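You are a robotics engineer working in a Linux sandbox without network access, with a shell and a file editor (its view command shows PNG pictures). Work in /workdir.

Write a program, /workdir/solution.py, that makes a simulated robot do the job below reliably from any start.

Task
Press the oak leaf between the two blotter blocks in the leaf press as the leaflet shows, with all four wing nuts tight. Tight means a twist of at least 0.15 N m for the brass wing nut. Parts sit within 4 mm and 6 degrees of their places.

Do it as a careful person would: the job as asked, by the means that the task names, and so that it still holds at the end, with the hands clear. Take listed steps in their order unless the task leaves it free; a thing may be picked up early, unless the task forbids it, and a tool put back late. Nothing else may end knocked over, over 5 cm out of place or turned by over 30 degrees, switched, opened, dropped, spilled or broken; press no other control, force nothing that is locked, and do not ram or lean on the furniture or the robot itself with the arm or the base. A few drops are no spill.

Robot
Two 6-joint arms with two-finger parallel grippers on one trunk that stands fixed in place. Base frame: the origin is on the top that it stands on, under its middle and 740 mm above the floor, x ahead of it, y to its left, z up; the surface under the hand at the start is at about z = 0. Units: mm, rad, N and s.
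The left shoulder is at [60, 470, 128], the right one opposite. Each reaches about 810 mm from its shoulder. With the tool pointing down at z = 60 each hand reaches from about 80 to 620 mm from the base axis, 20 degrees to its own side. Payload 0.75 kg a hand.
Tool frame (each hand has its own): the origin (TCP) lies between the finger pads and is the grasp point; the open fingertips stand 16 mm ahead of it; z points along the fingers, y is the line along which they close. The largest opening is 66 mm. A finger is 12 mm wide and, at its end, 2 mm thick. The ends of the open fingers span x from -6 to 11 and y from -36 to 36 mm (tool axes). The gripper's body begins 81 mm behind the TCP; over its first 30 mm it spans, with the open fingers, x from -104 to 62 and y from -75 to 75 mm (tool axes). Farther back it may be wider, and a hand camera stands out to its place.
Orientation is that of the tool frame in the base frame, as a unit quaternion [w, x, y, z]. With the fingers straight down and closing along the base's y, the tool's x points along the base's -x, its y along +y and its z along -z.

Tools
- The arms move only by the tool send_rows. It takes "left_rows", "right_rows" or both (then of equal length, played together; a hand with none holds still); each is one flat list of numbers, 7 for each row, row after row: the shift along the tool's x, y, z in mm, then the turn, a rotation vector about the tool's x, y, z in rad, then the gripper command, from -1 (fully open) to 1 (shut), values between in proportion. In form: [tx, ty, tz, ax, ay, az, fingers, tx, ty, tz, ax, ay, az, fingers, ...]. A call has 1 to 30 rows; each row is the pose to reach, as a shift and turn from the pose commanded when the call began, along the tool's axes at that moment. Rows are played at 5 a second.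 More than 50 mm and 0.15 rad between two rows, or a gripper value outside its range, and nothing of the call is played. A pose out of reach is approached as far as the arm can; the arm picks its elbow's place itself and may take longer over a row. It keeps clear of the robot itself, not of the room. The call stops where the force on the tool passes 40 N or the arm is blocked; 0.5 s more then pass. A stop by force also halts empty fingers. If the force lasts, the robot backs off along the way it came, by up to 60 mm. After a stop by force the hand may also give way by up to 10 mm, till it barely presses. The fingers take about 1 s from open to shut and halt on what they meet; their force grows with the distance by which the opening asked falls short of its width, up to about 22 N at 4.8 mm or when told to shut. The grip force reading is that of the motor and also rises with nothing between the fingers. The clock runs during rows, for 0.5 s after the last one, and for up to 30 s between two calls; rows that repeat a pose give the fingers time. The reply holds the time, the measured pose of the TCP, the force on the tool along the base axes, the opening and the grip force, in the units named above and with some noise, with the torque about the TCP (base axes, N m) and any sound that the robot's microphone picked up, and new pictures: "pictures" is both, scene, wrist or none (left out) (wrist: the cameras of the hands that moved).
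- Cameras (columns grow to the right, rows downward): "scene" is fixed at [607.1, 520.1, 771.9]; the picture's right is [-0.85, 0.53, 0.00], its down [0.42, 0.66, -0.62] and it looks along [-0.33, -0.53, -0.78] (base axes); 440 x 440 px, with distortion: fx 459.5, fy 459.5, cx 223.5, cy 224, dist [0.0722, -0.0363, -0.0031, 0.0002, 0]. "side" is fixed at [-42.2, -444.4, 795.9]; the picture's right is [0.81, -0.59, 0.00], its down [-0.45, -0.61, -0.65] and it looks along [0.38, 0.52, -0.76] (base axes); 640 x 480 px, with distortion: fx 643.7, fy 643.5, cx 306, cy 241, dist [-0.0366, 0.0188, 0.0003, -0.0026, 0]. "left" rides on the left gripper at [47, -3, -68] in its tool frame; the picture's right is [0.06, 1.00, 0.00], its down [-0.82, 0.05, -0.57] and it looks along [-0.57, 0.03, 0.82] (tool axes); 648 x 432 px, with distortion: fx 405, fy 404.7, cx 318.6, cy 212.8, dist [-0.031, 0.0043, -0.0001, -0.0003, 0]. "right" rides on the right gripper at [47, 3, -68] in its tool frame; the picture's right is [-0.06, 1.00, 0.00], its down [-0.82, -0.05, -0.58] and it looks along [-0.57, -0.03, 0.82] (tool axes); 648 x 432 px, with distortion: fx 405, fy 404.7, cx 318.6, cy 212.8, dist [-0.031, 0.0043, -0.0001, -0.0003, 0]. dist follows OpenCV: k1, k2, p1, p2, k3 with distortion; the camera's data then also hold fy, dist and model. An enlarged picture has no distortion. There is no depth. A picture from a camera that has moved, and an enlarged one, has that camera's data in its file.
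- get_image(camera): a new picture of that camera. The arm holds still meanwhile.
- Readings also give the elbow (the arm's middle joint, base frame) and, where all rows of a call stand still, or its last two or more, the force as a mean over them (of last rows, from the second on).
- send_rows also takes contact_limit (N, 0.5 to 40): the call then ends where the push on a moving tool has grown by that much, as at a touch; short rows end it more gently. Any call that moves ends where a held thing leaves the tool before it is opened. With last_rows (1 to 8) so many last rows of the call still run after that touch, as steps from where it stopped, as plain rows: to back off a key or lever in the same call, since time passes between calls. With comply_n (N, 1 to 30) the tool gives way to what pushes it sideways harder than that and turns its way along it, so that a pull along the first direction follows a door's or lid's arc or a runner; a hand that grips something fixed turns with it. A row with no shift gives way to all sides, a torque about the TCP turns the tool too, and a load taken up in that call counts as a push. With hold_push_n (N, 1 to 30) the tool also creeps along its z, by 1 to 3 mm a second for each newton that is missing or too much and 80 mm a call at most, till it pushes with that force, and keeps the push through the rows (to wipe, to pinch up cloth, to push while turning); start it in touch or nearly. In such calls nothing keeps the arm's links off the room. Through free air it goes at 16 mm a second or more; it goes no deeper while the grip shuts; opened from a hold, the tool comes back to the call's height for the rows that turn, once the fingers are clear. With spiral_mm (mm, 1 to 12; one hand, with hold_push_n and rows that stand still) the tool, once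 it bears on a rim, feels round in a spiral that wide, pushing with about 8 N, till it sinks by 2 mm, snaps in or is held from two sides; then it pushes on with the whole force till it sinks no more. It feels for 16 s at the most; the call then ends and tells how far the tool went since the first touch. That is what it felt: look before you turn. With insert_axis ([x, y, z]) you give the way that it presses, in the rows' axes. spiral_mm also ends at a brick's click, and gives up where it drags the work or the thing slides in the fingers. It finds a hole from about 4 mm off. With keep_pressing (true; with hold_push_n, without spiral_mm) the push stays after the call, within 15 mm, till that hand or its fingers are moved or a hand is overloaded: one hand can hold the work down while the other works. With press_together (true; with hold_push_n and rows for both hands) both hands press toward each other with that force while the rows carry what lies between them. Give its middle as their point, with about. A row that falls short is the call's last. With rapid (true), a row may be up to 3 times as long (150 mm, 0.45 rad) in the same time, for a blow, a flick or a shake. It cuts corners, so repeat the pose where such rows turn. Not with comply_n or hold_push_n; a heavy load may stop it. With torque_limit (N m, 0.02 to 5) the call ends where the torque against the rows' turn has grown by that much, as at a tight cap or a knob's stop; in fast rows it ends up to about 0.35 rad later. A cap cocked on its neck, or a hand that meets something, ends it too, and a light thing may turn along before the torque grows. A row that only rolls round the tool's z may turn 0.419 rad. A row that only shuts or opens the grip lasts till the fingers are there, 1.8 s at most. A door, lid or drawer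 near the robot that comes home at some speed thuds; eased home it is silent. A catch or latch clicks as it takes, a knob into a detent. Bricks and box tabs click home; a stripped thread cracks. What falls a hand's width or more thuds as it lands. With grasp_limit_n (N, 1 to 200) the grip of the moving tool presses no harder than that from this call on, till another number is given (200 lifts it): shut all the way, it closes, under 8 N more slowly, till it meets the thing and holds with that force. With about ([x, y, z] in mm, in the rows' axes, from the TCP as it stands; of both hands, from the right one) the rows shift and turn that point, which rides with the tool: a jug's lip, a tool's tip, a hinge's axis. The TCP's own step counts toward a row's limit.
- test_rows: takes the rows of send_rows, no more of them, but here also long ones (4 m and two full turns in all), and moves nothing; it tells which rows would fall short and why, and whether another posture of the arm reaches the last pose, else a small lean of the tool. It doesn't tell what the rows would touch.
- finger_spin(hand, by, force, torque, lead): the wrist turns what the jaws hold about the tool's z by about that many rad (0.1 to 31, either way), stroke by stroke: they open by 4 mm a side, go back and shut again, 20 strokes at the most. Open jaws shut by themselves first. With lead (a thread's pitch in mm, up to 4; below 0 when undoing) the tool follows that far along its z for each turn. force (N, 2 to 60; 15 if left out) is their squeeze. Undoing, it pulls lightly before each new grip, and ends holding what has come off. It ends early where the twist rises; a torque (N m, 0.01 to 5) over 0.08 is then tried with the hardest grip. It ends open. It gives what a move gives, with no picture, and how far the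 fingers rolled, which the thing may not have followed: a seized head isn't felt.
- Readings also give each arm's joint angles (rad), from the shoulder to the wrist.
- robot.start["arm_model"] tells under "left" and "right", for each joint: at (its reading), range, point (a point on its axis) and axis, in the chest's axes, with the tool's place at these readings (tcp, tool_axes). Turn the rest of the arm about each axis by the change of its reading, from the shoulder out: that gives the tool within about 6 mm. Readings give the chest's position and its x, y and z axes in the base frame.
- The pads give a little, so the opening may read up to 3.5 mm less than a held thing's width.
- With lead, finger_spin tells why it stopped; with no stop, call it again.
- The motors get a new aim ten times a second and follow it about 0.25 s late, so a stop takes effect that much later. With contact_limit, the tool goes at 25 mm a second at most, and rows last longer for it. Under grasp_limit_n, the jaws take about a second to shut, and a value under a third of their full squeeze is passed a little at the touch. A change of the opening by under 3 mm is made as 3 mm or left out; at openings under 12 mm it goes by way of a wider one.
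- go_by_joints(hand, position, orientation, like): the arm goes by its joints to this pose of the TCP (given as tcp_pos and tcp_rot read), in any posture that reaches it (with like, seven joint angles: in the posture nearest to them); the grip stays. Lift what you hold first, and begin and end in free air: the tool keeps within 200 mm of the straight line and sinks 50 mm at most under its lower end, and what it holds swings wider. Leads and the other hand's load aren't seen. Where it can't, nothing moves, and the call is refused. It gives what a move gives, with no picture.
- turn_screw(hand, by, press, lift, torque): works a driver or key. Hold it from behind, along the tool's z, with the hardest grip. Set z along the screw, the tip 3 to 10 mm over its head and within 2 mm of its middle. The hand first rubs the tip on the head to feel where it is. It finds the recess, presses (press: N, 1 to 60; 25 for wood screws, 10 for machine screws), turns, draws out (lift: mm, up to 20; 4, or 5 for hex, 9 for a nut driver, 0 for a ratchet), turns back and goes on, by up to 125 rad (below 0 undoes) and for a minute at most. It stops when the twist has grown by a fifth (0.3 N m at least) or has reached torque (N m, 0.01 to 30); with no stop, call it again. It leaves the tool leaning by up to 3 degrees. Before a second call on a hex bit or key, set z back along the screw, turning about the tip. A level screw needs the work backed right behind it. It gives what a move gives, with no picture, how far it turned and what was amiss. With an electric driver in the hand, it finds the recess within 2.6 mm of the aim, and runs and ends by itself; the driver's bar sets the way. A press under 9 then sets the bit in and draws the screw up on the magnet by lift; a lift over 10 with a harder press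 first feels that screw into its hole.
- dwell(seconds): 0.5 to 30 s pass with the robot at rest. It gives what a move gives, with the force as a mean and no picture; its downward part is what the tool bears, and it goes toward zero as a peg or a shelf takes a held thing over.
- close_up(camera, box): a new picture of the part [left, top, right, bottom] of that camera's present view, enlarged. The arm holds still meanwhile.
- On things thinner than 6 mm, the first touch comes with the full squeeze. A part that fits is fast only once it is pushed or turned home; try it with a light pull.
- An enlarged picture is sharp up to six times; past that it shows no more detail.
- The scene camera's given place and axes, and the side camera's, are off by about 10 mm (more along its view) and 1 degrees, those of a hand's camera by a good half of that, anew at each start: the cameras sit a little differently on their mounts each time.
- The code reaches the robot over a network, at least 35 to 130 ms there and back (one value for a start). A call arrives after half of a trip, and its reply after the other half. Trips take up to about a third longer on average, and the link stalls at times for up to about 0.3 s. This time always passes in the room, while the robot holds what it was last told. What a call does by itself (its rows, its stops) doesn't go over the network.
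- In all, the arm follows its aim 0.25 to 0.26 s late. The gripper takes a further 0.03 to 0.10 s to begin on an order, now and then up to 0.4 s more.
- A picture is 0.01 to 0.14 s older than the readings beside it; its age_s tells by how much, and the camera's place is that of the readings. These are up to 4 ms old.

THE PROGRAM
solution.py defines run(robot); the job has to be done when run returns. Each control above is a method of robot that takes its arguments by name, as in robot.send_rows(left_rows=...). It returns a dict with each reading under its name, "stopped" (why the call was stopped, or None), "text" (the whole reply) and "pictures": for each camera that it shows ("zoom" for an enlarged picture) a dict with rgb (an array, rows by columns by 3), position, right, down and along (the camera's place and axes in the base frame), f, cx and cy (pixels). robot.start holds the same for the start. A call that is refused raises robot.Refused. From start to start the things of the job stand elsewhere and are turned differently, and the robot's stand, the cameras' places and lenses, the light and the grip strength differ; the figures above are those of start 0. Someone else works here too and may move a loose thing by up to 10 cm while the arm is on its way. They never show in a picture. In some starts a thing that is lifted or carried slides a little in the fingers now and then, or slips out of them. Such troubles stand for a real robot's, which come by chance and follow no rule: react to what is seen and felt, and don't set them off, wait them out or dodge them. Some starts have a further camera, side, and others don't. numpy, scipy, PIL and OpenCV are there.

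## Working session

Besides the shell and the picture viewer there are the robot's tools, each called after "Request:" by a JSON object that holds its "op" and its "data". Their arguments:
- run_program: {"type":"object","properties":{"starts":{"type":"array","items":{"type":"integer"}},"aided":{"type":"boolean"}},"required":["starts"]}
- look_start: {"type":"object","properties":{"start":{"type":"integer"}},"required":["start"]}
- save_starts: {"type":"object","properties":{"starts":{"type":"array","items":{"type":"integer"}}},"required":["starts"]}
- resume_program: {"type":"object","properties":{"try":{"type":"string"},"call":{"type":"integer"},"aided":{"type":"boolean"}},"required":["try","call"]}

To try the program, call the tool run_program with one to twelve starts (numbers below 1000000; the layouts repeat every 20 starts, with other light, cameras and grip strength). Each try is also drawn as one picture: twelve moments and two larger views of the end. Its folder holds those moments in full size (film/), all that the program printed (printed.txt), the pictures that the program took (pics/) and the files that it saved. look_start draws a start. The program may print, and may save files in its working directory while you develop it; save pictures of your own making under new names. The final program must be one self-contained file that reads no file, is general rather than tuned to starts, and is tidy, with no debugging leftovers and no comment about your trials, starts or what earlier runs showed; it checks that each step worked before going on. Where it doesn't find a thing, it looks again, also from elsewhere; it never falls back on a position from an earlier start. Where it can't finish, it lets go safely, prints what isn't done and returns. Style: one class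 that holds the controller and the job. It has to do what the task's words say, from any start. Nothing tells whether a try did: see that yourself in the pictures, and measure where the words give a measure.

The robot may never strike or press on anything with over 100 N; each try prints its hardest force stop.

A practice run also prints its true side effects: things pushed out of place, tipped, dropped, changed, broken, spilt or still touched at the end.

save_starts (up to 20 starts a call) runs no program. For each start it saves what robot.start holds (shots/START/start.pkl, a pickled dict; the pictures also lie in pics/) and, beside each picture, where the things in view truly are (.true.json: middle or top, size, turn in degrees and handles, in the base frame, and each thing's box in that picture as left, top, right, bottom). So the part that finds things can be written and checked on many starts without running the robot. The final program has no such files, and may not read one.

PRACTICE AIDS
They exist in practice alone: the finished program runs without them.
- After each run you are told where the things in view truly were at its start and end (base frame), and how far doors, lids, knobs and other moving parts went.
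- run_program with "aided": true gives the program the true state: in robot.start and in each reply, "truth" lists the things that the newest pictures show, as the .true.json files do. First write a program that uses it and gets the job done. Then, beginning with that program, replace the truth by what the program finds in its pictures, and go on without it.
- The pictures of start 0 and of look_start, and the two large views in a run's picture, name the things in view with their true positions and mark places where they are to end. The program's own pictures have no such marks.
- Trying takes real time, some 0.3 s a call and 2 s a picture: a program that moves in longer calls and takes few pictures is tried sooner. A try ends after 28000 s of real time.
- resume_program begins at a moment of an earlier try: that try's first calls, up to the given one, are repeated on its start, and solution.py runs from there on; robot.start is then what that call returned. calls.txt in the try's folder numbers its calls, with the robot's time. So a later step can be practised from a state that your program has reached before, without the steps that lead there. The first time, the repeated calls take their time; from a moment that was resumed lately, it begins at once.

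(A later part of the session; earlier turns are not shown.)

```bash
cd /workdir && ls dev && cat dev/build.py && cat dev/p1_geom.py 2>/dev/null || cat p1_geom.py
```

```text
an1.py
an2.py
an3.py
an4.py
an5.py
an6.py
an7.py
an8.py
an9.py
base0.py
basefits.pkl
build.py
kin.py
lib.py
m1.png
m2.png
mont.py
p5_old.py
p6_old.py
t1.py
t2.py
t3.py
t4.py
t5.py
t6.py
t7.py
tail_a.py
tail_ctl.py
tail_dev.py
tail_run.py
tx.py
views005.pkl
vis0.py
import sys,glob
s=''.join(open(f).read() for f in sorted(glob.glob('/workdir/p[0-9]_*.py')))
for t in sys.argv[1:]: s+='\n\n'+open(t).read()
open('/workdir/solution.py','w').write(s); compile(s,'solution.py','exec'); print(len(s.splitlines()),'lines')
"""Press the oak leaf between two blotters in the leaf press and tighten its four wing nuts.

All poses are 4 x 4 matrices in the base frame, in mm and rad. The readings of the arms are off
by degrees, so the program first calibrates each arm and its camera on the press base. Every
part is then located by fitting its edges to pictures of the hand cameras.
"""
from contextlib import suppress
from copy import copy
from functools import lru_cache
from itertools import product
from types import SimpleNamespace

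import cv2
import numpy as np
from numpy.linalg import inv, norm
from scipy.optimize import least_squares
from scipy.spatial.transform import Rotation

# ---------------------------------------------------------------------------------- poses


def pose(position=(0, 0, 0), rotation=np.eye(3)):
    T = np.eye(4)
    T[:3, :3], T[:3, 3] = rotation, position
    return T


def shift(x=0., y=0., z=0.):
    return pose((x, y, z))


def turn(x=0., y=0., z=0.):
    return pose(rotation=cv2.Rodrigues(np.array([x, y, z], float))[0])


def twist(six):
    """The pose with this shift and rotation vector."""
    return shift(*six[:3]) @ turn(*six[3:])


def untwist(T):
    return np.r_[T[:3, 3], Rotation.from_matrix(T[:3, :3]).as_rotvec()]


def level(x, y, z, yaw):
    return shift(x, y, z) @ turn(z=yaw)


def yaw_of(T):
    return np.arctan2(T[1, 0] - T[0, 1], T[0, 0] + T[1, 1])


def tilt_of(T):
    return np.arccos(np.clip(T[2, 2], -1, 1))


def levelled(T):
    return level(*T[:3, 3], yaw_of(T))


def wrap(angle, period=2 * np.pi):
    return (angle + period / 2) % period - period / 2


def same_way(T, like):
    """The pose of a thing with two like ends, the way round that is closest to `like`."""
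    return T if T[:3, 0] @ like[:3, 0] > 0 else T @ FLIP


def apply(T, points):
    return np.asarray(points, float) @ T[:3, :3].T + T[:3, 3]


DOWN = turn(y=np.pi)  # fingers down, the camera looking along x
FLIP = turn(z=np.pi)

# ----------------------------------------------------------------------------- kinematics

JOINTS = [0, 1, 3, 4, 5, 6]  # the entries of a reading that are real joints
SHOULDER, ROLL = np.eye(6)[[1, 5]]
LONGEST = 594.  # from the shoulder to the wrist
OPEN, SHUT = 67., -1.  # openings to ask of the fingers


def make_arm(name, start):
    """An arm's geometry with all joints at zero, and its state. Both arms count angles alike."""
    model = start["arm_model"][name]
    at, points, axes, limits = (np.array(model[key], float)[JOINTS]
                                for key in ("at", "point", "axis", "range"))
    T, home_points, signs = shift(*np.round(start["chest position"])), [], []
    for angle, point, axis in zip(at, points, axes):
        home_points.append(apply(T, point))
        signs.append(np.sign((T[:3, :3] @ axis).sum()))
        T = T @ shift(*point) @ turn(*-angle * axis / norm(axis)) @ shift(*-point)
    _, shoulder, elbow, _, wrist, _ = home_points
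    return SimpleNamespace(
        name=name, side=np.sign(shoulder[1]), sign=np.array(signs), limits=np.sort(limits.T * signs, 0),
        shoulder=shoulder, upper=(elbow - shoulder) * [1, 0, 1], fore=norm(wrist - elbow),
        hand=norm(apply(T, model["tcp"]) - wrist),
        q=at * signs, command=None, offset=np.zeros(6), opening=OPEN, gap=66.,
        load=None, parked=False)


def forward(arm, q):
    return (shift(*arm.shoulder) @ turn(z=q[0]) @ turn(y=q[1]) @ shift(*arm.upper) @ turn(y=q[2])
            @ shift(z=arm.fore) @ turn(z=q[3]) @ turn(y=q[4]) @ turn(z=q[5]) @ shift(z=arm.hand))


def stretch(arm, T):
    """The distance from the shoulder to the wrist with the tool at T."""
    return norm(T[:3, 3] - arm.hand * T[:3, 2] - arm.shoulder)


def inverse(arm, T, like, longest=np.inf):
    """The joint angles that reach T, or come closest to it, with the wrist posture of `like`."""
    d, upper = T[:3, 3] - arm.hand * T[:3, 2] - arm.shoulder, norm(arm.upper)
    span = np.clip(norm(d), 50, min(upper + arm.fore - 1e-3, longest))
    heading, lean = np.arctan2(d[1], d[0]), np.arctan2(norm(d[:2]), d[2])
    upper_lean = (lean - np.arccos((span**2 + upper**2 - arm.fore**2) / (2 * span * upper))
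                  - np.arctan2(arm.upper[0], arm.upper[2]))
    fore_lean = lean + np.arccos((span**2 + arm.fore**2 - upper**2) / (2 * span * arm.fore))
    W = turn(y=-fore_lean) @ turn(z=-heading) @ T
    options = np.array([[heading, upper_lean, fore_lean - upper_lean,
                         np.arctan2(s * W[1, 2], s * W[0, 2]), s * np.arccos(min(W[2, 2], 1)),
                         np.arctan2(s * W[2, 1], -s * W[2, 0])] for s in (1, -1)])
    return min(options, key=lambda q: norm((q - like)[3:5]))


def route(arm, q, goals, speed=1.):
    """Joint angles, a row apart, along straight lines from q through these poses."""
    path = []
    for goal in goals:
        end, origin = inverse(arm, goal, q, LONGEST + 2), forward(arm, q)[:3, 3]
        rows = max(norm(goal[:3, 3] - origin) / 28, abs(end - q).max() / .1) / speed
        for share in (1 - np.cos(np.linspace(0, np.pi, int(rows) + 3)[1:])) / 2:
            between = q + share * (end - q)
            T = pose(origin + share * (goal[:3, 3] - origin), forward(arm, between)[:3, :3])
            path.append(inverse(arm, T, between, LONGEST + 2))
        q = end
    return path


def droop(arm, q):
    """How far each joint rests from its command: the middle and half the width of the dead band."""
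    lever = (apply(turn(y=q[1]), arm.upper)[0] + arm.fore * np.sin(q[1] + q[2]) - 450) / 100
    weight = arm.load.weight if arm.load else 0
    return (np.array([0, -17 - 3.8 * lever - 4 * weight, -8.5 - 2.3 * weight, 0, 0, 0]) / 1000,
            np.array([2.5, 13.5 + 3.5 * lever, 7, 3, 3, 2.5]) / 1000)


def strain(arm, T):
    """The joint angles for T and how awkward they are, which is infinite out of reach."""
    q = inverse(arm, T, [0, 0, 0, 0, 1.5, 0])
    span = stretch(arm, T)
    if span > LONGEST or (q < arm.limits[0] + .12).any() or (q > arm.limits[1] - .12).any() or q[4] < .35:
        return q, np.inf
    return q, (max(span - 550, 0) / 20)**2 + .1 * q[5]**2 + .5 * q[3]**2
```

```bash
cd /workdir && cat p2_vision.py p3_models.py p4_space.py
```

```text
# --------------------------------------------------------------------------------- vision
# A model maps the camera's place, in the part's frame, to groups of edge samples. A sample is a
# point and its tangent. A group also says what its edges look like: a "step" towards the inside,
# "any" step or a dark "line", in which mix of brightness, redness and yellowness, and how strong.

WIDE = (24, 16, 10, 6, 4, 3, 3)  # how many pixels far edges are sought in each round of a fit


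def make_view(picture):
    """A picture without distortion, as brightness, redness and yellowness."""
    K = np.array([[picture["f"], 0, picture["cx"]],
                  [0, picture.get("fy", picture["f"]), picture["cy"]], [0, 0, 1]])
    rgb = picture["rgb"]
    if "dist" in picture:
        maps = cv2.initUndistortRectifyMap(K, np.array(picture["dist"], float), None, K,
                                           rgb.shape[1::-1], cv2.CV_32FC1)
        rgb = cv2.remap(rgb, *maps, cv2.INTER_CUBIC, borderMode=cv2.BORDER_REPLICATE)
    axes = np.transpose([picture["right"], picture["down"], picture["along"]])
    log = np.log(cv2.GaussianBlur(rgb.astype(np.float32), (0, 0), .7) + 10)
    return SimpleNamespace(
        K=K, T=pose(picture["position"], Rotation.from_matrix(axes).as_matrix()), rgb=rgb,
        tones=np.dstack([log.mean(2), log[..., 0] - log[..., 1], log[..., 1] - log[..., 2]]),
        free=np.ones(rgb.shape[:2], np.uint8))


def project(view, points):
    seen = apply(inv(view.T), points)
    return seen[..., :2] / np.maximum(seen[..., 2:], 1) * np.diag(view.K)[:2] + view.K[:2, 2]


def on_plane(view, pixel, z):
    """Where the ray of this pixel comes down to the height z."""
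    ray = view.T[:3, :3] @ inv(view.K) @ [*pixel, 1]
    return view.T[:3, 3] + ray * (z - view.T[2, 3]) / ray[2]


def sample(image, pixels):
    return cv2.remap(image, pixels.astype(np.float32), None, cv2.INTER_LINEAR,
                     borderMode=cv2.BORDER_REPLICATE)


def visible(view, pixels):
    return cv2.remap(view.free, pixels.astype(np.float32), None, cv2.INTER_NEAREST) > 0


def hide(view, *bodies):
    """The view without what the convex hulls of these sets of points cover."""
    view = copy(view)
    view.free = view.free.copy()
    for points in bodies:
        hull = cv2.convexHull(project(view, points).clip(-5000, 5000).round().astype(np.int32))
        cv2.fillConvexPoly(view.free, hull, 0)
        cv2.polylines(view.free, [hull], True, 0, 7)
    return view


def along(corners, step, closed=True):
    """Edge samples along a polygon."""
    corners = np.asarray(corners, float)
    corners = np.vstack([corners, corners[:1]]) if closed else corners
    sides = np.diff(corners, axis=0)
    lengths = norm(sides, axis=1) + 1e-9
    ends = np.cumsum(lengths)
    count = max(1, round(ends[-1] / step))
    s = (np.arange(count) + .5) * ends[-1] / count
    k = np.searchsorted(ends, s)
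    tangents = sides[k] / lengths[k, None]
    return np.hstack([corners[k + 1] - (ends[k] - s)[:, None] * tangents, tangents])


def rectangle(a, b, z=0.):
    return np.array([[a, b, z], [-a, b, z], [-a, -b, z], [a, -b, z]], float)


def circle(radius, z, centre=(0, 0), count=20):
    angles = np.arange(count) * 2 * np.pi / count
    return np.c_[centre[0] + radius * np.cos(angles), centre[1] + radius * np.sin(angles),
                 np.full(count, z)]


def silhouette(solids, eye, step):
    """Edge samples around a union of convex solids, each given by its corners."""
    ahead = np.vstack(solids).mean(0) - eye
    ahead /= norm(ahead)
    right = np.cross(ahead, np.eye(3)[np.argmin(abs(ahead))])
    axes = np.array([right, np.cross(ahead, right), ahead * norm(right)]).T

    def flatten(points):
        seen = (points - eye) @ axes
        return 1000 * seen[:, :2] / seen[:, 2:]

    rims = [solid[cv2.convexHull(flatten(solid).astype(np.float32), clockwise=True,
                                 returnPoints=False)[:, 0]] for solid in solids]
    edges = []
    for rim in rims:
        samples = along(rim, step)
        for other in rims:
            if other is not rim:
                corners = flatten(other)
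                sides = np.roll(corners, -1, 0) - corners
                d = flatten(samples[:, :3])[:, None] - corners
                outside = (sides[:, 0] * d[..., 1] - sides[:, 1] * d[..., 0]) / norm(sides, axis=1)
                samples = samples[outside.max(1) > 1]
        edges.append(samples)
    return np.vstack(edges)


def find_edges(view, T, model, reach):
    """Rows of a model point, the pixel where its edge shows, the edge's normal and a weight."""
    found = []
    steps = np.arange(-reach - 3, reach + 4.)
    for samples, kind, mix, strength in model(apply(inv(T), view.T[:3, 3])):
        if not len(samples):
            continue
        pixels = project(view, apply(T, samples[:, :3]))
        tangents = project(view, apply(T, samples[:, :3] + .1 * samples[:, 3:])) - pixels
        tangents /= norm(tangents, axis=1, keepdims=True) + 1e-12
        normals = tangents[:, ::-1] * [1, -1]
        grid = pixels[:, None] + steps[:, None] * normals[:, None]
        tones = sum(sample(view.tones, grid + k * tangents[:, None]) for k in (-1, 0, 1)) / 3
        bias, tones = .75 * (tones[:, 4:-2, 0] - tones[:, 2:-4, 0]) * (kind != "line"), tones * mix
        if kind == "line":
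            score = ((tones[:, 6:] + tones[:, :-6]) / 2 - tones[:, 3:-3]).sum(2)
        else:
            rise = tones[:, 4:-2] - tones[:, 2:-4]
            score = rise.sum(2) if kind == "step" else norm(rise, axis=2)
        free = visible(view, grid)
        free = free[:, 1:-5] & free[:, 5:-1]
        peak = (score[:, 1:-1] >= score[:, 2:]) & (score[:, 1:-1] >= score[:, :-2]) & free[:, 1:-1]
        rating = np.where(peak, score[:, 1:-1], 0) * np.exp(-.5 * (steps[4:-4] / reach)**2)
        i, j = np.arange(len(samples)), 1 + rating.argmax(1)
        before, height, after = score[i, j - 1], score[i, j], score[i, j + 1]
        bend = np.minimum(before - 2 * height + after, -1e-9)
        offset = steps[3 + j] + bias[i, j] + np.clip((before - after) / 2 / bend, -.5, .5)
        weight = np.clip(height / strength - .3, 0, 1) * peak[i, j - 1]
        rows = np.c_[samples[:, :3], pixels + offset[:, None] * normals, normals, weight]
        found.append(rows[free[:, reach]])
    return np.vstack(found)


def fit(views, model, guess, spread, reaches=(16, 10, 6, 4, 3, 3), begin=None):
    """Fit a model's edges to the views. `spread` is how unsure the guess is, along its axes."""
    T, prior = guess if begin is None else begin, 1 / np.square(spread)
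    for reach in reaches:
        edges = [find_edges(view, T, model, reach) for view in views]

        def misses(T):
            return np.concatenate([((project(view, apply(T, rows[:, :3])) - rows[:, 3:5])
                                    * rows[:, 5:7]).sum(1) for view, rows in zip(views, edges)])

        strength = np.concatenate([rows[:, 7] for rows in edges])
        miss, step, away = misses(T), np.zeros(6), untwist(inv(guess) @ T)
        J = np.transpose([(misses(T @ twist(d)) - miss) / d.sum()
                          for d in np.diag([1e-2] * 3 + [1e-4] * 3)])
        for scale in np.maximum(reach / np.array([1.5, 3, 5, 5]), .6):
            weight = strength / (1 + ((miss + J @ step) / scale)**2)**2 / scale**2
            information = (J.T * weight) @ J
            step = -np.linalg.solve(information + np.diag(prior), J.T @ (weight * miss) + prior * away)
        T = T @ twist(step)
    support = strength[abs(misses(T)) < 1.3].sum()
    return SimpleNamespace(T=T, support=support, share=support / max(len(miss), 1),
                           information=information)


def best(fits):
    return max(fits, key=lambda found: found.support, default=None)


def from_above(view, z, xs, ys):
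    """The view's tones on a level grid at the height z, and where they are usable."""
    X, Y = np.meshgrid(xs, ys)
    points = np.dstack([X, Y, np.full_like(X, z)])
    pixels = project(view, points)
    free = cv2.erode(visible(view, pixels).astype(np.uint8), np.ones((5, 5))) > 0
    free &= norm(points[..., :2] - view.T[:2, 3], axis=2) < 2.2 * (view.T[2, 3] - z)
    pixel_size = norm(points.mean((0, 1)) - view.T[:3, 3]) / view.K[0, 0]
    tones = cv2.GaussianBlur(view.tones, (0, 0), max(.4 * (xs[1] - xs[0]) / pixel_size, .3))
    return cv2.GaussianBlur(sample(tones, pixels), (0, 0), .7), free


def edge_maps(tones, free, kind, mix, strength, slack):
    """How well an edge shows within `slack` cells of every cell, for 24 directions."""
    dy, dx = np.gradient(tones * np.float32(mix), axis=(0, 1))
    maps = []
    for angle in np.arange(24, dtype=np.float32) * np.float32(np.pi / 12):
        c, s = np.cos(angle), np.sin(angle)
        rise, cross = c * dx + s * dy, c * dy - s * dx
        if kind == "line":
            gy, gx = np.gradient(rise.sum(2))
            score = 6 * (c * gx + s * gy) - 4 * abs(c * gy - s * gx)
        elif kind == "step":
            score = 2 * (rise.sum(2) - abs(cross.sum(2)))
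        else:
            score = 2 * (norm(rise, axis=2) - norm(cross, axis=2))
        score = cv2.dilate(np.clip(score / strength, 0, 1) * free, np.ones((2 * slack + 1,) * 2))
        maps.append(cv2.GaussianBlur(np.where(free, score, .3).astype(np.float32), (0, 0), slack))
    return np.array(maps)


def vote(maps, samples, cell, margin):
    """How well level edge samples show when they are shifted to each cell within the margin."""
    places = (samples[:, :2] / cell).round().astype(int).clip(-margin, margin) + margin
    bins = (np.arctan2(samples[:, 3], -samples[:, 4]) * 12 / np.pi).round().astype(int) % 24
    rows, columns = np.array(maps.shape[1:]) - 2 * margin
    return sum(maps[k, j:j + rows, i:i + columns] for (i, j), k in zip(places, bins))


def candidates(view, model, z, count, period=np.pi):
    """The level poses at the height z at which a flat model's edges show best."""
    xs, ys, margin = np.arange(40, 580, 1.5), np.arange(-480, 500, 1.5), 45
    tones, free = from_above(view, z, xs, ys)
    if not free.any():
        return []
    xs, ys, crop = xs[free.any(0)], ys[free.any(1)], np.ix_(free.any(1), free.any(0))
    yaws, votes = np.arange(0, period, np.pi / 36), 0
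    for samples, *look in model(np.array([0, 0, 1e4])):
        samples = samples[abs(samples[:, 2]) < 10].reshape(-1, 3)
        if len(samples):
            maps = np.pad(edge_maps(tones[crop], free[crop], *look, 2)[:, ::2, ::2],
                          [(0, 0), (margin, margin), (margin, margin)], constant_values=.3)
            votes += np.array([vote(maps, apply(turn(z=yaw), samples).reshape(-1, 6), 3, margin)
                               for yaw in yaws])
    poses = []
    for _ in range(count):
        k, j, i = np.unravel_index(votes.argmax(), votes.shape)
        poses.append(level(xs[2 * i], ys[2 * j], z, yaws[k]))
        votes[abs(wrap(yaws - yaws[k], period)) < .3, max(j - 6, 0):j + 7, max(i - 6, 0):i + 7] = 0
    return poses


def spots(view, z):
    """The places at the height z where something small and coloured shows, the clearest first."""
    xs, ys = np.arange(40, 580, 1.5), np.arange(-480, 500, 1.5)
    tones, free = from_above(view, z, xs, ys)
    dy, dx = np.gradient(tones * np.float32([.3, .5, 1]), axis=(0, 1))
    weight = free / ((dx**2 + dy**2).sum(2) + .05**2)
    xx, yy, xy = (cv2.GaussianBlur((a * b).sum(2) * weight, (0, 0), 6)
                  for a, b in ((dx, dx), (dy, dy), (dx, dy)))
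    score = xx + yy - np.hypot(xx - yy, 2 * xy)
    j, i = np.nonzero((score == cv2.dilate(score, np.ones((21, 21)))) & (score > .08))
    return [np.array([xs[i[k]], ys[j[k]], z]) for k in np.argsort(-score[j, i])]


def solid_candidates(view, model, point, poses, reach, count):
    """Those of the poses, moved sideways by up to `reach`, at which a small model shows best."""
    cell, margin = .6, 60
    steps = cell * np.arange(-round(reach / cell) - margin, round(reach / cell) + margin + 1)
    eye = view.T[:3, 3]
    tones, free = from_above(view, point[2], point[0] + steps, point[1] + steps)
    maps, rated = edge_maps(tones, free, *model(eye)[0][1:], 1), []
    for T in poses:
        samples = model(apply(inv(T), eye))[0][0]
        rays = apply(T, [samples[:, :3], samples[:, :3] + samples[:, 3:]]) - eye
        here, ahead = eye - point + rays * (point[2] - eye[2]) / rays[..., 2:]
        votes = vote(maps, np.c_[here, ahead - here], cell, margin) / len(samples)
        j, i = np.unravel_index(votes.argmax(), votes.shape)
        rated.append((votes.max(), shift(steps[margin + i], steps[margin + j]) @ T))
    return sorted(rated, key=lambda pair: -pair[0])[:count]


def whitener(found, floor):
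    """The matrix that scales the error of a fitted pose to standard deviations."""
    covariance = 9 * inv(found.information + 1e-4 * np.eye(6)) + np.diag(np.square(floor))
    return inv(np.linalg.cholesky(covariance))

# ---------------------------------------------------------------------------------- parts
# A flat part's frame lies in the middle of its top face, x along its length. A nut's frame lies
# in the middle of its boss's top face, x along its wings and z the way they point.

BOARD_TOP, BASE_TOP = 9., 30.
STUDS = rectangle(89, 39)
STUD_HEIGHT, STUD_RADIUS, HOLE_RADIUS = 41.5, 3., 3.75
PLATE_THICKNESS, BLOTTER_THICKNESS, BASE_THICKNESS = 14., 9., 21.
BOSS_RADIUS, BOSS_HEIGHT, BORE_RADIUS, WING_HALF = 7.5, 10., 3.4, 1.8
PITCH = 1.
TWIST = .33  # N m to tighten to, since the nuts take load off each other and friction adds to the reading
WING_TIP = 5.5  # the height of the flats at the wings' ends
WING = np.array([(6.9, -7), (12.2, -4.4), (17.5, 1.8), (17.9, 3.7), (17.9, 7.4), (17, 9.7),
                 (14.7, 10.8), (11, 10.8), (9.6, 9.6), (5.7, 0)])
KNOB_HEIGHT = 23.
KNOB = np.array([(15.6 * np.cos(a), KNOB_HEIGHT + 10.3 * np.sin(a)) for a in np.linspace(-1.2, 1.2, 7)])
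LEAF = np.array([(-55.7, 1), (-46, 6.8), (-40, 9.6), (-34, 11), (-30, 10.3), (-28, 9), (-20, 15.5),
                 (-12.5, 19.8), (-7, 21), (-2, 19.5), (1, 16.5), (2, 14.3), (10, 21.8), (15, 25),
                 (19.5, 26.1), (24, 24.5), (28, 20), (29.8, 15.2), (35, 21), (41.5, 23.2), (47, 21),
                 (52, 15.5), (55.4, 9.5), (58, 11), (62, 9.7), (66, 5), (67.5, 0)]) * 1.01 - [5.65, 0]
WIDE_LOBES, NARROW_LOBES = (13.9, 0, -1), (-12.6, 0, -1)  # where the leaf can be gripped


def slab_edges(half_length, half_width, thickness, eye):
    """A slab's top edges that face away from the eye, those that face it, and its visible feet."""
    far, near = [np.zeros((0, 6))], [np.zeros((0, 6))]
    corners = rectangle(half_length, half_width)
    for a, b in zip(corners, np.roll(corners, -1, 0)):
        (far if np.cross(b - a, eye - a)[2] > 0 else near).append(along([a, b], 4, False)[1:-1])
    near = np.vstack(near)
    return np.vstack(far), near, near - [0, 0, thickness, 0, 0, 0]


def stud_edges(eye, lowest):
    sides = []
    for stud in STUDS:
        aside = np.cross([0, 0, 1], eye - stud)
        aside *= STUD_RADIUS / norm(aside)
        low, high = stud + [0, 0, lowest], stud + [0, 0, STUD_HEIGHT - 2]
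        sides += [along([low + aside, high + aside], 3, False),
                  along([high - aside, low - aside], 3, False)]
    return np.vstack(sides)


def base_model(eye):
    far, _, _ = slab_edges(105, 55, BASE_THICKNESS, eye)
    return [(along(rectangle(76.2, 30.3), 4), "line", (1, 0, 0), .06),
            (far, "step", (0, 1, 0), .03), (stud_edges(eye, 6), "step", (.2, -1, -1), .08)]


def blotter_model(eye):
    far, near, feet = slab_edges(74, 28, BLOTTER_THICKNESS, eye)
    return [(far, "step", (1, -.5, -.5), .15), (near, "step", (1, 0, 0), .08),
            (feet, "step", (.3, -1, -1), .15)]


def leaf_model(eye):
    outline = np.vstack([LEAF * [1, -1], LEAF[-2::-1]])
    edges = along(np.c_[outline, np.full(len(outline), -.5)], 2)
    return [(edges[::2], "step", (0, 1, .3), .08), (edges[1::2], "any", (.5, 1, 1), .07)]


def plate_model(eye):
    far, near, _ = slab_edges(105, 55, PLATE_THICKNESS, eye)
    holes = np.vstack([along(circle(HOLE_RADIUS, 0, stud), 1.6) for stud in STUDS])
    return [(far, "any", (.5, 1, 1), .05), (near, "step", (1, 0, 0), .15),
            (holes, "step", (-1, 0, 0), .25), (knob_edges(eye), "any", (.5, 1, 1), .15)]


def knob_edges(eye):
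    return silhouette([np.vstack([circle(*ring) for ring in KNOB])], eye, 3)


def stud_model(eye):
    """A stud above the top plate, in the frame of its tip."""
    stud = np.vstack([circle(STUD_RADIUS, -.4), circle(STUD_RADIUS, -7)])
    return [(silhouette([stud], eye, .8), "step", (.2, -1, -1), .08)]


def nut_solids():
    boss = np.vstack([circle(BOSS_RADIUS, 0), circle(BOSS_RADIUS, -BOSS_HEIGHT)])
    wing = np.vstack([np.insert(WING, 1, y, axis=1) for y in (WING_HALF, -WING_HALF)])
    return [boss, wing, wing * [-1, 1, 1]]


NUT = nut_solids()
NUT_POINTS = np.vstack(NUT)


def nut_model(eye):
    edges, rise = [silhouette(NUT, eye, 1.2)], eye[2] / norm(eye)
    if rise > .6 or rise < -.4:
        edges.append(along(circle(BORE_RADIUS, 0 if rise > 0 else -BOSS_HEIGHT), 1.2))
    return [(np.vstack(edges), "any", (.6, 1, 1), .15)]


def nut_poses(x, y, floor):
    """The ways in which a nut can stand or lie around this point."""
    poses = [level(x, y, floor + BOSS_HEIGHT, yaw) for yaw in np.arange(18) * np.pi / 18]
    for pitch, height in ((90, 7.3), (110, 6.8)):
        poses += [level(x, y, floor + height, yaw) @ turn(x=np.radians(pitch))
                  for yaw in np.arange(30) * np.pi / 15]
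    return poses


def finger_model(gap):
    """The outline of the fingers' ends, in the tool frame, as the hand's own camera sees it."""
    corners = np.array([[16.8, 16.5, -19], [9.6, 1.65, 16], [9.6, 0, 16], [-.4, 0, 16],
                        [-13.1, 3.5, -19]]) + [0, gap / 2, 0]
    samples = np.vstack([along(corners, 1.2, False), along(corners[::-1] * [1, -1, 1], 1.2, False)])
    return lambda eye: [(samples, "step", (-1, 0, 0), .15)]


def box_points(half_length, half_width, thickness):
    rim = along(rectangle(half_length, half_width), 20)[:, :3]
    rim = np.vstack([rim, rectangle(half_length, half_width)])
    return np.vstack([rim, rim - [0, 0, thickness]])


def make_part(name, model, points, gaps, squeeze, weight=0., **more):
    """`points` span its body, and the fingers close on it to a width between the two `gaps`."""
    return SimpleNamespace(name=name, model=model, points=points, thickness=-points[:, 2].min(),
                           gaps=gaps, squeeze=squeeze, weight=weight, T=None, misses=0, **more)


def make_blotter(name):
    return make_part(name, blotter_model, box_points(74, 28, BLOTTER_THICKNESS), (52, 59), 10,
                     rest=30, period=np.pi, handle=(0, 0, -2), depth=4.5)


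def make_leaf():
    return make_part("leaf", leaf_model, box_points(62, 26, 2), (38, 55), 10,
                     rest=23, period=2 * np.pi, handle=WIDE_LOBES, depth=5.5)


def make_plate():
    return make_part("top plate", plate_model, box_points(105, 55, PLATE_THICKNESS), (27, 34), 200, 1.4,
                     rest=33, period=np.pi, handle=(0, 0, KNOB_HEIGHT), depth=8)


def make_nut(T):
    nut = make_part("wing nut", nut_model, NUT_POINTS, (33.5, 37.5), 15)
    nut.T, nut.seen = T, False
    return nut


def grasp(point, yaw, lean, depth, aside=3.):
    """The tool's pose with a point `depth` behind the fingers' ends and `aside` towards the camera."""
    return level(*point, yaw) @ DOWN @ turn(y=lean) @ shift(-aside, 0, depth - 16)

# ---------------------------------------------------------------------------------- space

MIDDLE = [(290, 30), (250, 110), (300, -70), (390, 50), (200, 0)]  # where to look for the press
SIDE = [(320, 250), (240, 250), (420, 270), (320, 140), (320, 370)]  # and for parts, on the left
STAGES = [(x, y) for x in (-45, 0, 45) for y in (-38, 38)] + [(-85, 0), (85, 0)]  # on the top plate


def finger_solids(gap):
    """The corners of both fingers in the tool frame."""
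    finger = np.array([[9.6, 0, 16], [-.4, 0, 16], [9.6, 1.7, 16], [-.4, 1.7, 16], [23, 29, -50],
                       [-24, 29, -50], [-24, 6.5, -50], [23, 6.5, -50]]) + [0, gap / 2, 0]
    return [finger, finger * [1, -1, 1]]


@lru_cache
def hand_points(gap):
    """Points on the outside of the hand, in the tool frame."""
    points = [along(rectangle(83, 75, z) - [21, 0, 0], 20)[:, :3] for z in (-81, -130)]
    points += [rectangle(14, 14, -64) + [54, 0, 0], circle(50, -200)]
    for finger in finger_solids(gap):
        points += [np.linspace(finger[i], finger[j], 14) for i, j in ((0, 7), (1, 6), (2, 4), (3, 5))]
    return np.vstack(points)
```

```bash
cd /workdir && cat p5_control.py
```

```text
class Trouble(Exception):
    """A step did not work."""


class LeafPress:
    """The controller of both arms and the job."""

    def __init__(self, robot):
        self.robot = robot
        self.arms = self.left, self.right = [make_arm(name, robot.start) for name in ("left", "right")]
        self.calibrated = False
        self.base = None  # the pose of the press base
        self.parts = [make_blotter("lower blotter"), make_leaf(), make_blotter("upper blotter"), make_plate()]
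        self.stack = []  # those of the flat parts that are in the press
        self.loose = []  # the nuts that were seen lying about
        self.mounted = {}  # for each stud with a nut, the nut's pose in the base's frame
        self.seats = {}  # for each of these, the height at which the nut meets the top plate
        self.rota, self.tight = [0, 2, 1, 3], set()  # the order of tightening, and the nuts that hold
        self.wall = 465.  # the leaflet's foot is beyond this x

    # ------------------------------------------------------------------------- controller

    def tool(self, arm):
        """The true pose of the tool."""
        return forward(arm, arm.q + arm.offset)

    def read(self, reply, arm):
        w, *xyz = reply[arm.name + "_tcp_rot"]
        T = pose(reply[arm.name + "_tcp_pos"], Rotation.from_quat([*xyz, w]).as_matrix())
        arm.q = inverse(arm, T, np.array(reply[arm.name + "_joint angles"])[JOINTS] * arm.sign)
        arm.gap, arm.twist = reply[arm.name + "_finger_gap"], reply[arm.name + "_wrist_torque"][2]
        return reply

    def anchor(self, arm):
        """Command a known pose that keeps the arm where it is, for later rows to count from."""
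        arm.command = arm.q + droop(arm, arm.q)[0]
        T = forward(arm, arm.command)
        *xyz, w = Rotation.from_matrix(T[:3, :3]).as_quat().tolist()
        self.read(self.robot.go_by_joints(hand=arm.name, position=T[:3, 3].tolist(), orientation=[w, *xyz],
                                          like=np.insert(arm.command * arm.sign, 2, 0).tolist()), arm)

    def play(self, arm, rows, **options):
        """Send rows of a shift, a turn and the fingers' opening, and tell why they stopped."""
        rows = np.array(rows, float)
        rows[:, 6] = np.clip((33 - rows[:, 6]) / 33.8, -1, 1)
        reply = self.robot.send_rows(**{arm.name + "_rows": rows.ravel().tolist()}, **options)
        self.read(reply, arm)
        return reply["stopped"] or ("out of reach" if "out of reach" in reply["text"] else None)

    def send(self, arm, commands, **options):
        """Send joint commands as rows, with more rows in between where a step is too long."""
        chain = [arm.command]
        for command in commands:
            step = untwist(inv(forward(arm, chain[-1])) @ forward(arm, command))
            count = int(max(norm(step[:3]) / 46, norm(step[3:]) / .14)) + 1
            chain += list(np.linspace(chain[-1], command, count + 1)[1:])
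        for first in range(1, len(chain), 30):
            origin, part = inv(forward(arm, arm.command)), chain[first:first + 30]
            stopped = self.play(arm, [[*untwist(origin @ forward(arm, command)), arm.opening]
                                      for command in part], **options)
            if stopped:
                raise Trouble(f"the {arm.name} arm was stopped: {stopped}")
            arm.command = part[-1]

    def move(self, arm, *goals, speed=1.):
        """Go along straight lines through these true poses, making up for the joints' friction."""
        held, slack = arm.q + arm.offset, arm.command - arm.q - droop(arm, arm.q)[0]
        commands = []
        for q in route(arm, held, goals, speed):
            middle, band = droop(arm, q)
            moving = abs(q - held) > 1.5e-3
            slack = np.where(moving, np.sign(q - held) * band, np.clip(slack, -band, band))
            held = np.where(moving, q, held)
            commands.append(q - arm.offset + middle + slack)
        arm.parked = False
        self.send(arm, commands)

    def roll(self, arm, angle, step=.4, **options):
        """Turn the hand about its own axis, and tell whether it was stopped."""
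        angles = np.linspace(0, angle, int(abs(angle) / step) + 2)[1:]
        stopped = self.play(arm, [[0, 0, 0, 0, 0, a, arm.opening] for a in angles], **options)
        arm.command = arm.command + angle * ROLL
        if stopped:
            self.anchor(arm)
        return stopped

    def lift(self, arm, height, speed=.5):
        self.move(arm, shift(z=height) @ self.tool(arm), speed=speed)

    def trim(self, arm, goal, tolerance):
        """Take out the last millimetres sideways with the wrist, whose joints stick least."""
        def miss(q):
            T = forward(arm, q + arm.offset)
            return np.r_[goal[:2, 3] - T[:2, 3], 60 * yaw_of(goal @ inv(T))]

        command = arm.q + droop(arm, arm.q)[0]
        for attempt in range(5):
            error = miss(arm.q)
            if attempt and norm(error) < tolerance:
                break
            J = np.transpose([error - miss(arm.q + d) for d in np.eye(6)[3:] * 1e-4]) / 1e-4
            command = command + np.r_[0, 0, 0, np.linalg.solve(J.T @ J + 100 * np.eye(3), J.T @ error)]
            self.send(arm, [command])
            self.send(arm, [command] * 2)

    def approach(self, arm, goal, tolerance=.5):
        """Come down to a pose slowly and exactly."""
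        if self.tool(arm)[2, 3] > goal[2, 3] + 22:
            self.move(arm, shift(z=14) @ goal)
        self.move(arm, goal, speed=.3)
        if tolerance:
            self.trim(arm, goal, tolerance)

    def sink(self, arm, goal, height, push):
        """Come down the last millimetres by the shoulder alone, so as not to stray sideways."""
        per_mm = SHOULDER / norm((goal[:3, 3] - arm.shoulder)[:2])
        self.approach(arm, forward(arm, inverse(arm, goal, arm.q) - height * per_mm), .4)
        LOG(" hover", untwist(inv(goal) @ self.tool(arm)) * [1, 1, 1, 57, 57, 57])
        way = droop(arm, arm.q)[1] * SHOULDER + (self.tool(arm)[2, 3] - goal[2, 3] + push) * per_mm
        self.send(arm, np.linspace(arm.command, arm.command + way, int(height + push) + 2)[1:])
        LOG(" sunk", untwist(inv(goal) @ self.tool(arm)) * [1, 1, 1, 57, 57, 57])

    def set_gap(self, arm, opening, **options):
        arm.opening = opening
        self.send(arm, [arm.command] * 2, **options)

    # ------------------------------------------------------------------------- free space

    def top(self):
        """The pose of the uppermost face in the press."""
        return self.base @ shift(z=sum(part.thickness for part in self.stack))

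    def closed(self):
        return any(part.model is plate_model for part in self.stack)

    def tip(self, stud):
        return apply(self.base, STUDS[stud] + [0, 0, STUD_HEIGHT])

    def posts(self):
        """The top and the radius of everything that sticks up."""
        nuts = [nut.T for nut in self.loose] + [self.base @ T for T in self.mounted.values()]
        posts = [(self.tip(stud), STUD_RADIUS) for stud in range(4)]
        posts += [(T[:3, 3] + [0, 0, 11], 18) for T in nuts]
        return posts + [(apply(self.top(), [0, 0, KNOB_HEIGHT + 10]), 16)] * self.closed()

    def clear(self, T, gap, margin=0., floor=BOARD_TOP, load=np.zeros((0, 3))):
        """Whether a hand at T and its load keep off the floor, the press, the leaflet and the pole."""
        points = np.vstack([hand_points(gap), load])
        margin = margin + .05 * np.maximum(16 - points[:, 2], 0)
        points = apply(T, points)
        x, y, z = points.T
        hits = [z - margin < floor, x - .7 * z > self.wall, np.hypot(x + .25 * z - 10, y) < 60]
        if self.base is not None:
            local = apply(inv(self.top()), points)
            hits.append((np.c_[abs(local[:, :2]) - [105, 55], local[:, 2]].max(1) < margin))
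            hits += [np.maximum(np.hypot(x - top[0], y - top[1]) - radius, z - top[2]) < margin + 2
                     for top, radius in self.posts()]
        return not np.any(hits)

    def travel(self, arm, goal):
        """Go to a pose, as low over the things on the way as is safe."""
        for other in self.arms:
            if other is not arm and not other.parked:
                self.park(other)
        self.cross(arm, goal)

    def cross(self, arm, goal):
        here = self.tool(arm)
        load = apply(arm.load.held, arm.load.points) if arm.load else np.zeros((0, 3))
        for height in range(60, 200, 12):
            up, over = (shift(z=max(height - T[2, 3], 0)) @ T for T in (here, goal))
            if all(self.clear(forward(arm, q), arm.gap, 11, 36, load)
                   for q in route(arm, inverse(arm, up, arm.q), [over], 1.5)):
                break
        self.move(arm, *[T for T, end in ((up, here), (over, goal)) if T[2, 3] > end[2, 3] + 2], goal)

    def park(self, arm):
        self.cross(arm, level(270, 340 * arm.side, 200, 0) @ DOWN)
        arm.parked = True

    # ---------------------------------------------------------------------------- looking

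    def aim(self, view):
        """Put a view where the calibration says that its camera was."""
        view.tool = forward(view.arm, view.q + view.arm.offset)
        view.T = view.tool @ view.arm.camera
        return view

    def look(self, arm):
        """A view of the hand's camera, with the fingers masked."""
        view = make_view(self.robot.get_image(camera=arm.name)["pictures"][arm.name])
        axes = (view.T @ inv(arm.mount))[:3, :3]  # given more finely than in the arm's readings
        arm.q = inverse(arm, pose(forward(arm, arm.q)[:3, 3], axes), arm.q)
        view.arm, view.q = arm, arm.q
        self.aim(view)
        return hide(view, *apply(view.tool, finger_solids(arm.gap)))

    def viewpoints(self, arm, point, distance):
        """The tool poses in reach from which the camera has this point in the middle of its view."""
        poses = []
        for yaw in np.arange(0, 2 * np.pi, np.pi / 12):
            for pitch in np.radians([-10, 0, 10, 20, 35]):
                T = level(*point, yaw) @ DOWN @ turn(y=pitch)
                T = T @ shift(*-apply(arm.camera, [0, 0, distance]))
                if stretch(arm, T) < 580 and strain(arm, T)[1] < np.inf and self.clear(T, 66, floor=110):
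                    poses.append(T)
        return poses

    def overlook(self, arm, point, distance):
        """Look at a point as steeply from above as the arm can."""
        def cost(T):
            q, awkward = strain(arm, T)
            return 6 * (T @ arm.camera)[2, 2] + .5 * awkward + .15 * norm(q - arm.q)

        poses = self.viewpoints(arm, point, distance)
        if poses:
            self.travel(arm, min(poses, key=cost))
        if arm.gap < 60:
            self.set_gap(arm, OPEN)
        return self.look(arm)

    # ------------------------------------------------------------------------ calibration

    def fit_fingers(self, arm):
        """Measure where the camera sits by how it sees its own fingers."""
        self.anchor(arm)
        self.set_gap(arm, OPEN)
        view = make_view(self.robot.get_image(camera=arm.name)["pictures"][arm.name])
        tool = forward(arm, arm.q)
        arm.mount = inv(tool) @ view.T
        found = best(fit([view], finger_model(arm.gap), tool, [10, 10, 12, .008, .008, .008],
                         (40, 30, 20, 12, 6, 4, 3), tool @ shift(*d))
                     for d in product((-10, 0, 10), (-8, 0, 8), (-16, -5, 5, 16)))
        if found.share < .75:
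            raise Trouble(f"the {arm.name} camera does not see its fingers")
        arm.fingers_seen = inv(view.T) @ found.T, whitener(found, [.1, .1, .2, .002, .002, .002])
        arm.camera = inv(arm.fingers_seen[0])

    def sight_base(self, view, guesses):
        """The view with the base's pose as its camera sees it, in a list that may be empty."""
        found = best(fit([view], base_model, guess, [15, 15, 15, .08, .08, .1], WIDE) for guess in guesses)
        if found is None or found.share < .8 or found.support < 110:
            return []
        if self.base is None:
            self.base = level(*found.T[:2, 3], BASE_TOP, yaw_of(found.T))
        return [(view, inv(view.T) @ found.T, whitener(found, [.3, .3, .4, .002, .002, .0015]))]

    def base_candidates(self, view):
        guesses = candidates(view, base_model, BASE_TOP, 3)
        return guesses if self.base is None else [same_way(T, self.base) for T in guesses] + [self.base]

    def calibrate(self, sightings):
        """Fit the joints' offsets, the cameras' mounts and the base's pose to views of the base."""
        spread = np.r_[np.tile([.03, .008, .008, .05, .05, .05, 9, 9, 9, .01, .01, .01], 2), 50, 50, 1, 1]
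        guess = level(*self.base[:2, 3], BASE_TOP, yaw_of(self.base))

        def residuals(x):
            for arm, values in zip(self.arms, x[:24].reshape(2, 12)):
                arm.offset, arm.camera = values[:6], arm.mount @ twist(values[6:])
            self.base = guess @ level(*x[24:])
            return np.concatenate(
                [x / spread]
                + [arm.fingers_seen[1] @ untwist(arm.camera @ arm.fingers_seen[0]) for arm in self.arms]
                + [weights @ untwist(inv(self.base) @ self.aim(view).T @ seen)
                   for view, seen, weights in sightings])

        x = least_squares(residuals, np.zeros(len(spread)), x_scale=spread, max_nfev=8).x
        return residuals(least_squares(residuals, x, x_scale=spread, loss="soft_l1", f_scale=2,
                                       max_nfev=8).x)

    def survey(self):
        """Find the base and calibrate both arms on it."""
        self.base, sightings = None, []
        for arm in self.arms:
            self.fit_fingers(arm)
        for place in MIDDLE:
            if not sightings:
                view = self.overlook(self.left, (*place, BASE_TOP), 330)
                sightings = self.sight_base(view, self.base_candidates(view))
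        if not sightings:
            raise Trouble("the press base was not found")
        views = [view]
        for arm in (self.right, self.left):
            poses = self.viewpoints(arm, self.base[:3, 3], 260)
            if not poses:
                raise Trouble("the press base is out of reach")
            joints = np.array([strain(arm, T)[0] for T in poses]) * [1, 1, 1, 2, 2, 1]
            chosen = [np.argmin(abs(joints[:, 3]) + abs(joints[:, 5]))]
            while len(chosen) < 5:
                chosen.append(norm(joints[:, None] - joints[chosen], axis=2).min(1).argmax())
            for k in sorted(chosen, key=lambda k: joints[k, 5] * -np.sign(arm.q[5])):
                self.travel(arm, poses[k])
                views.append(self.look(arm))
                sightings += self.sight_base(views[-1], self.base_candidates(views[-1]))
        LOG("misfit0", np.sqrt(np.mean(self.calibrate(sightings)**2)), len(sightings), show(self.base))
        sightings = sum((self.sight_base(self.aim(view), [self.base]) for view in views), [])
        misfit = np.sqrt(np.mean(self.calibrate(sightings)**2))
        LOG("misfit", misfit, len(sightings), show(self.base))
        if misfit > 1.5 or min(sum(view.arm is arm for view, _, _ in sightings) for arm in self.arms) < 4:
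            raise Trouble("the views of the press base do not agree")
        self.calibrated, self.origin = True, self.base[:2, 3]
```

```bash
cd /workdir && cat p6_job.py
```

```text
    # --------------------------------------------------------------------------- handling

    def floor(self, point):
        """The height of what lies under a point."""
        inside = (abs(apply(inv(self.base), point)[:2]) < [105, 55]).all()
        return self.top()[2, 3] if inside else BOARD_TOP

    def take(self, arm, part, grip):
        """Pick up a part from right above it."""
        narrow = getattr(part, "handle", None) is NARROW_LOBES
        self.set_gap(arm, 54 if narrow else min(part.gaps[1] + 8, OPEN))
        self.approach(arm, part.T @ grip, .7)
        if part.model is leaf_model and part.T[2, 3] < self.floor(part.T[:3, 3]) + 7:
            self.send(arm, [inverse(arm, shift(z=-5) @ forward(arm, arm.command), arm.command)] * 3)
        LOG(" at", untwist(inv(part.T @ grip) @ self.tool(arm))[:3])
        self.set_gap(arm, SHUT, grasp_limit_n=part.squeeze)
        if not part.gaps[0] < arm.gap < part.gaps[1]:
            raise Trouble(f"the fingers missed the {part.name} (opening {arm.gap})")
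        part.held, arm.load = inv(self.tool(arm)) @ part.T, part
        self.lift(arm, 22)

    def inspect(self, arm):
        """Measure how the load sits in the fingers, and return the view of all else."""
        view, part = self.look(arm), arm.load
        guess = view.tool @ part.held
        found = best(fit([view], part.model, guess, [3, 3, 2, .06, .06, .06], WIDE, shift(x, y) @ guess)
                     for x, y in product((-3, 0, 3), repeat=2))
        LOG(" held", part.name, round(found.share, 2), untwist(inv(guess) @ found.T) * [1, 1, 1, 57, 57, 57], arm.gap)
        if found.share < .35 or not part.gaps[0] < arm.gap < part.gaps[1]:
            raise Trouble(f"the {part.name} has slipped")
        part.held = inv(view.tool) @ found.T
        return hide(view, apply(found.T, part.points))

    def release(self, arm, height):
        """Open the fingers a little and take the hand up."""
        arm.load = None
        gap = arm.gap
        for more in (4.5, 11):  # in two steps, as a light part may spring aside
            self.set_gap(arm, min(gap + more, OPEN), grasp_limit_n=200)
        self.lift(arm, 12, .3)
        self.lift(arm, height - 12, 1)

    def withdraw(self):
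        """Put what is still held back where it was taken, and take the hands away."""
        for arm in self.arms:
            if not arm.parked:
                self.anchor(arm)
                part, T = arm.load, self.tool(arm)
                on_stud = any(norm(T[:3, 3] - self.tip(stud)) < 32 for stud in self.mounted)
                if part and arm.gap > part.gaps[0] - 8 and not on_stud:
                    self.lift(arm, max(130 - T[2, 3], 5))
                    self.cross(arm, shift(z=25) @ part.T @ inv(part.held))
                    with suppress(Trouble):
                        self.approach(arm, shift(z=2) @ part.T @ inv(part.held), 1)
                    self.anchor(arm)
                self.release(arm, 40)
                self.park(arm)

    def recover(self):
        """Free the hands, and look anew for what may have moved."""
        self.withdraw()
        self.loose = []
        if self.calibrated:
            self.find_press(min(self.arms, key=lambda arm: self.reach(arm, self.base[:3, 3])))

    # -------------------------------------------------------------------------- the press

    def fit_press(self, view, base):
        """Fit the press as it is now to a view, beginning with the base at this pose."""
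        rise = inv(self.base) @ self.top()
        if self.closed():
            view = hide(view, *[apply(base @ T, NUT_POINTS) for T in self.mounted.values()])
            found = fit([view], plate_model, base @ rise, [5, 5, .2, .005, .005, .04], WIDE)
            found.T[2, 3] = self.top()[2, 3]
        else:
            view = hide(view, *[apply(base @ rise, box_points(74, 28, rise[2, 3]))] * bool(self.stack))
            found, rise = fit([view], base_model, base, [5, 5, 3, .01, .01, .04], WIDE), np.eye(4)
        found.T = levelled(found.T) @ inv(rise)
        return found

    def refit_press(self, view, support=30):
        """Correct the press's pose by a view, and tell whether the view shows it well enough."""
        found = self.fit_press(view, self.base)
        LOG(" press", round(found.share, 2), round(found.support), untwist(inv(self.base) @ found.T)[[0, 1, 2, 5]] * [1, 1, 1, 57])
        shown = found.share > (.55 if self.closed() else .42) and found.support > support
        if shown:
            self.base = found.T
        return shown

    def find_press(self, arm):
        """Find the press again, which may have been moved."""
        model, z = (plate_model, self.top()[2, 3]) if self.closed() else (base_model, BASE_TOP)
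        for place in [self.base[:2, 3]] + MIDDLE:
            view = self.overlook(arm, (*place, z), 270)
            fits = [self.fit_press(view, self.base)]
            if fits[0].share < .75:
                fits += [self.fit_press(view, shift(z=self.base[2, 3] - z) @ same_way(guess, self.base))
                         for guess in candidates(view, model, z, 4)]
            found = best(fits)
            LOG(" find press", round(found.share, 2), round(found.support), show(found.T))
            if found.share > .6 and found.support > 80:
                if norm(found.T[:2, 3] - self.base[:2, 3]) > 20:
                    self.origin = found.T[:2, 3]
                self.base = found.T
                return
        raise Trouble("the press was not found")

    # ------------------------------------------------------------------------- flat parts

    def find(self, arm, part):
        """Search for a flat part, first where it was last seen."""
        places = [(x, y * arm.side, part.rest) for x, y in SIDE]
        if part.T is not None:
            places = [part.T[:3, 3], self.top()[:3, 3]] + places
        whole = sum(len(group[0]) for group in part.model(np.array([0, 0, 1e4])))
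        for place in places:
            view = self.overlook(arm, place, 300)
            fits = [fit([view], part.model, guess, [8, 8, 8, .04, .04, .08])
                    for guess in candidates(view, part.model, place[2] - 2, 4, part.period)]
            fits = [found for found in fits if found.share > .75 and found.support > .5 * whole
                    and found.T[2, 3] > self.floor(found.T[:3, 3]) + part.thickness - 6]
            if fits:
                T = best(fits).T
                part.T = levelled(T) if tilt_of(T) < .18 else T
                LOG(part.name, show(T))
                return
        raise Trouble(f"the {part.name} was not found")

    def plan_carry(self, arm, part):
        """The best grip, in the part's frame, and the best way round for it on the stack."""
        if part.model is leaf_model:  # on a blotter, only the narrow lobes leave room for the fingers
            part.handle = NARROW_LOBES if self.floor(part.T[:3, 3]) > BASE_TOP + 5 else WIDE_LOBES
        plans, room = [], apply(part.T, part.handle)[2] - self.floor(part.T[:3, 3])
        for yaw in np.arange(0, 2 * np.pi, np.pi / 12 if part.model is plate_model else np.pi):
            for lean in np.radians([0, 10, -10, 20, -20, 30, -30, 38]):
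                grip = grasp(part.handle, yaw, lean, np.clip(room + 1, 2, part.depth), 4)
                for place in (shift(z=part.thickness), level(0, 0, part.thickness, np.pi)):
                    poses = [shift(z=z) @ T @ grip for T in (part.T, self.top() @ place) for z in (7, 40)]
                    cost = sum(strain(arm, T)[1] for T in poses) + 8 * abs(lean) + abs(np.sin(yaw))
                    if cost < np.inf and all(self.clear(T, 66, -3, 0) for T in poses):
                        plans.append((cost, grip, place))
        if not plans:
            raise Trouble(f"the {part.name} or its place is out of reach")
        return min(plans, key=lambda plan: plan[0])[1:]

    def fetch(self, arm, part):
        """Pick up a flat part, and tell its place on the stack."""
        self.find(arm, part)
        grip, place = self.plan_carry(arm, part)
        self.travel(arm, shift(z=45) @ part.T @ grip)
        found = fit([self.look(arm)], part.model, part.T, [5, 5, 2, .015, .015, .05], WIDE)
        LOG(" refit", round(found.share, 2), round(found.support), untwist(inv(part.T) @ found.T) * [1, 1, 1, 57, 57, 57])
        if found.share < .6:
            raise Trouble(f"the {part.name} has moved")
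        part.T = levelled(found.T) if tilt_of(found.T) < .18 else found.T
        self.take(arm, part, grip)
        return place

    def check(self, arm, part, place):
        """Look at a part that was put down, and add it to the stack if it sits well."""
        part.T = self.top() @ place
        self.set_gap(arm, OPEN)
        view = self.look(arm)
        found = fit([view], part.model, part.T, [4, 4, 3, .01, .01, .05], WIDE)
        if not self.refit_press(hide(view, apply(found.T, part.points))):
            raise Trouble("the press is not where it was")
        error = untwist(inv(self.top() @ place) @ found.T)
        LOG(" check", round(found.share, 2), error[[0, 1, 2, 5]] * [1, 1, 1, 57])
        part.misses += 1
        if found.share < .6 or norm(error[:2]) > min(1.8 + .5 * part.misses, 3.5) or abs(error[5]) > .07:
            raise Trouble(f"the {part.name} does not sit in its place")
        self.stack.append(part)

    def lay(self, part):
        """Lay a blotter or the leaf on the stack."""
        arm = self.left
        place = self.fetch(arm, part)
        self.wall = max(self.wall, min(part.T[0, 3] + 65, 510))
        over = shift(z=self.tip(0)[2] + 16 - self.top()[2, 3]) @ self.top() @ place @ inv(part.held)
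        aside = self.base[:2, 1] * np.sign(self.base[:2, 1] @ (arm.shoulder - self.base[:3, 3])[:2])
        self.travel(arm, shift(*55 * aside) @ over)
        found = self.fit_press(self.inspect(arm), self.base)
        LOG(" aside", round(found.share, 2), round(found.support), untwist(inv(self.base) @ found.T)[[0, 1, 5]] * [1, 1, 57])
        if found.share < .4 or norm(found.T[:3, 3] - self.base[:3, 3]) > 8:
            raise Trouble("the press is not where it was")
        self.move(arm, over, shift(z=13) @ self.top() @ place @ inv(part.held), speed=.7)
        if not self.refit_press(self.inspect(arm)):
            raise Trouble("the press is not where it was")
        lowest = apply(inv(part.held), np.vstack(finger_solids(arm.gap)))[:, 2].min()
        goal = shift(z=2 + max(-lowest - part.thickness, 0)) @ self.top() @ place
        self.approach(arm, goal @ inv(part.held))
        LOG(" put", untwist(inv(goal) @ self.tool(arm) @ part.held) * [1, 1, 1, 57, 57, 57])
        self.release(arm, 55)
        self.check(arm, part, place)

    def close(self, plate):
        """Lower the top plate over the studs."""
        arm = self.right
        self.find_press(arm)
        place = self.fetch(arm, plate)
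        seat, studs = self.top() @ place, self.tip(0)[2] - self.top()[2, 3]
        self.travel(arm, shift(z=studs + 16) @ seat @ inv(plate.held))
        self.inspect(arm)
        self.approach(arm, shift(z=studs + 5) @ seat @ inv(plate.held), .4)
        LOG(" over", untwist(inv(seat) @ self.tool(arm) @ plate.held) * [1, 1, 1, 57, 57, 57])
        self.lift(arm, -10, .15)
        LOG(" in", untwist(inv(seat) @ self.tool(arm) @ plate.held) * [1, 1, 1, 57, 57, 57])
        self.move(arm, shift(z=1.5) @ seat @ inv(plate.held), speed=.15)
        error = untwist(inv(seat) @ self.tool(arm) @ plate.held)
        LOG(" seat", error * [1, 1, 1, 57, 57, 57])
        if error[2] > 7:
            raise Trouble("the top plate did not go over the studs")
        self.release(arm, 50)
        plate.T = seat
        found = fit([self.overlook(arm, seat[:3, 3], 250)], plate_model, seat, [4, 4, 4, .04, .04, .04], WIDE)
        error = untwist(inv(seat) @ found.T)
        LOG(" plate", round(found.share, 2), error * [1, 1, 1, 57, 57, 57])
        if found.share < .55 or abs(error[2]) > 4 or tilt_of(found.T) > .06:
            raise Trouble("the top plate does not lie flat on the blotter")
        self.stack.append(plate)
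        self.base = level(*found.T[:2, 3], self.base[2, 3], yaw_of(found.T @ inv(place)))
```

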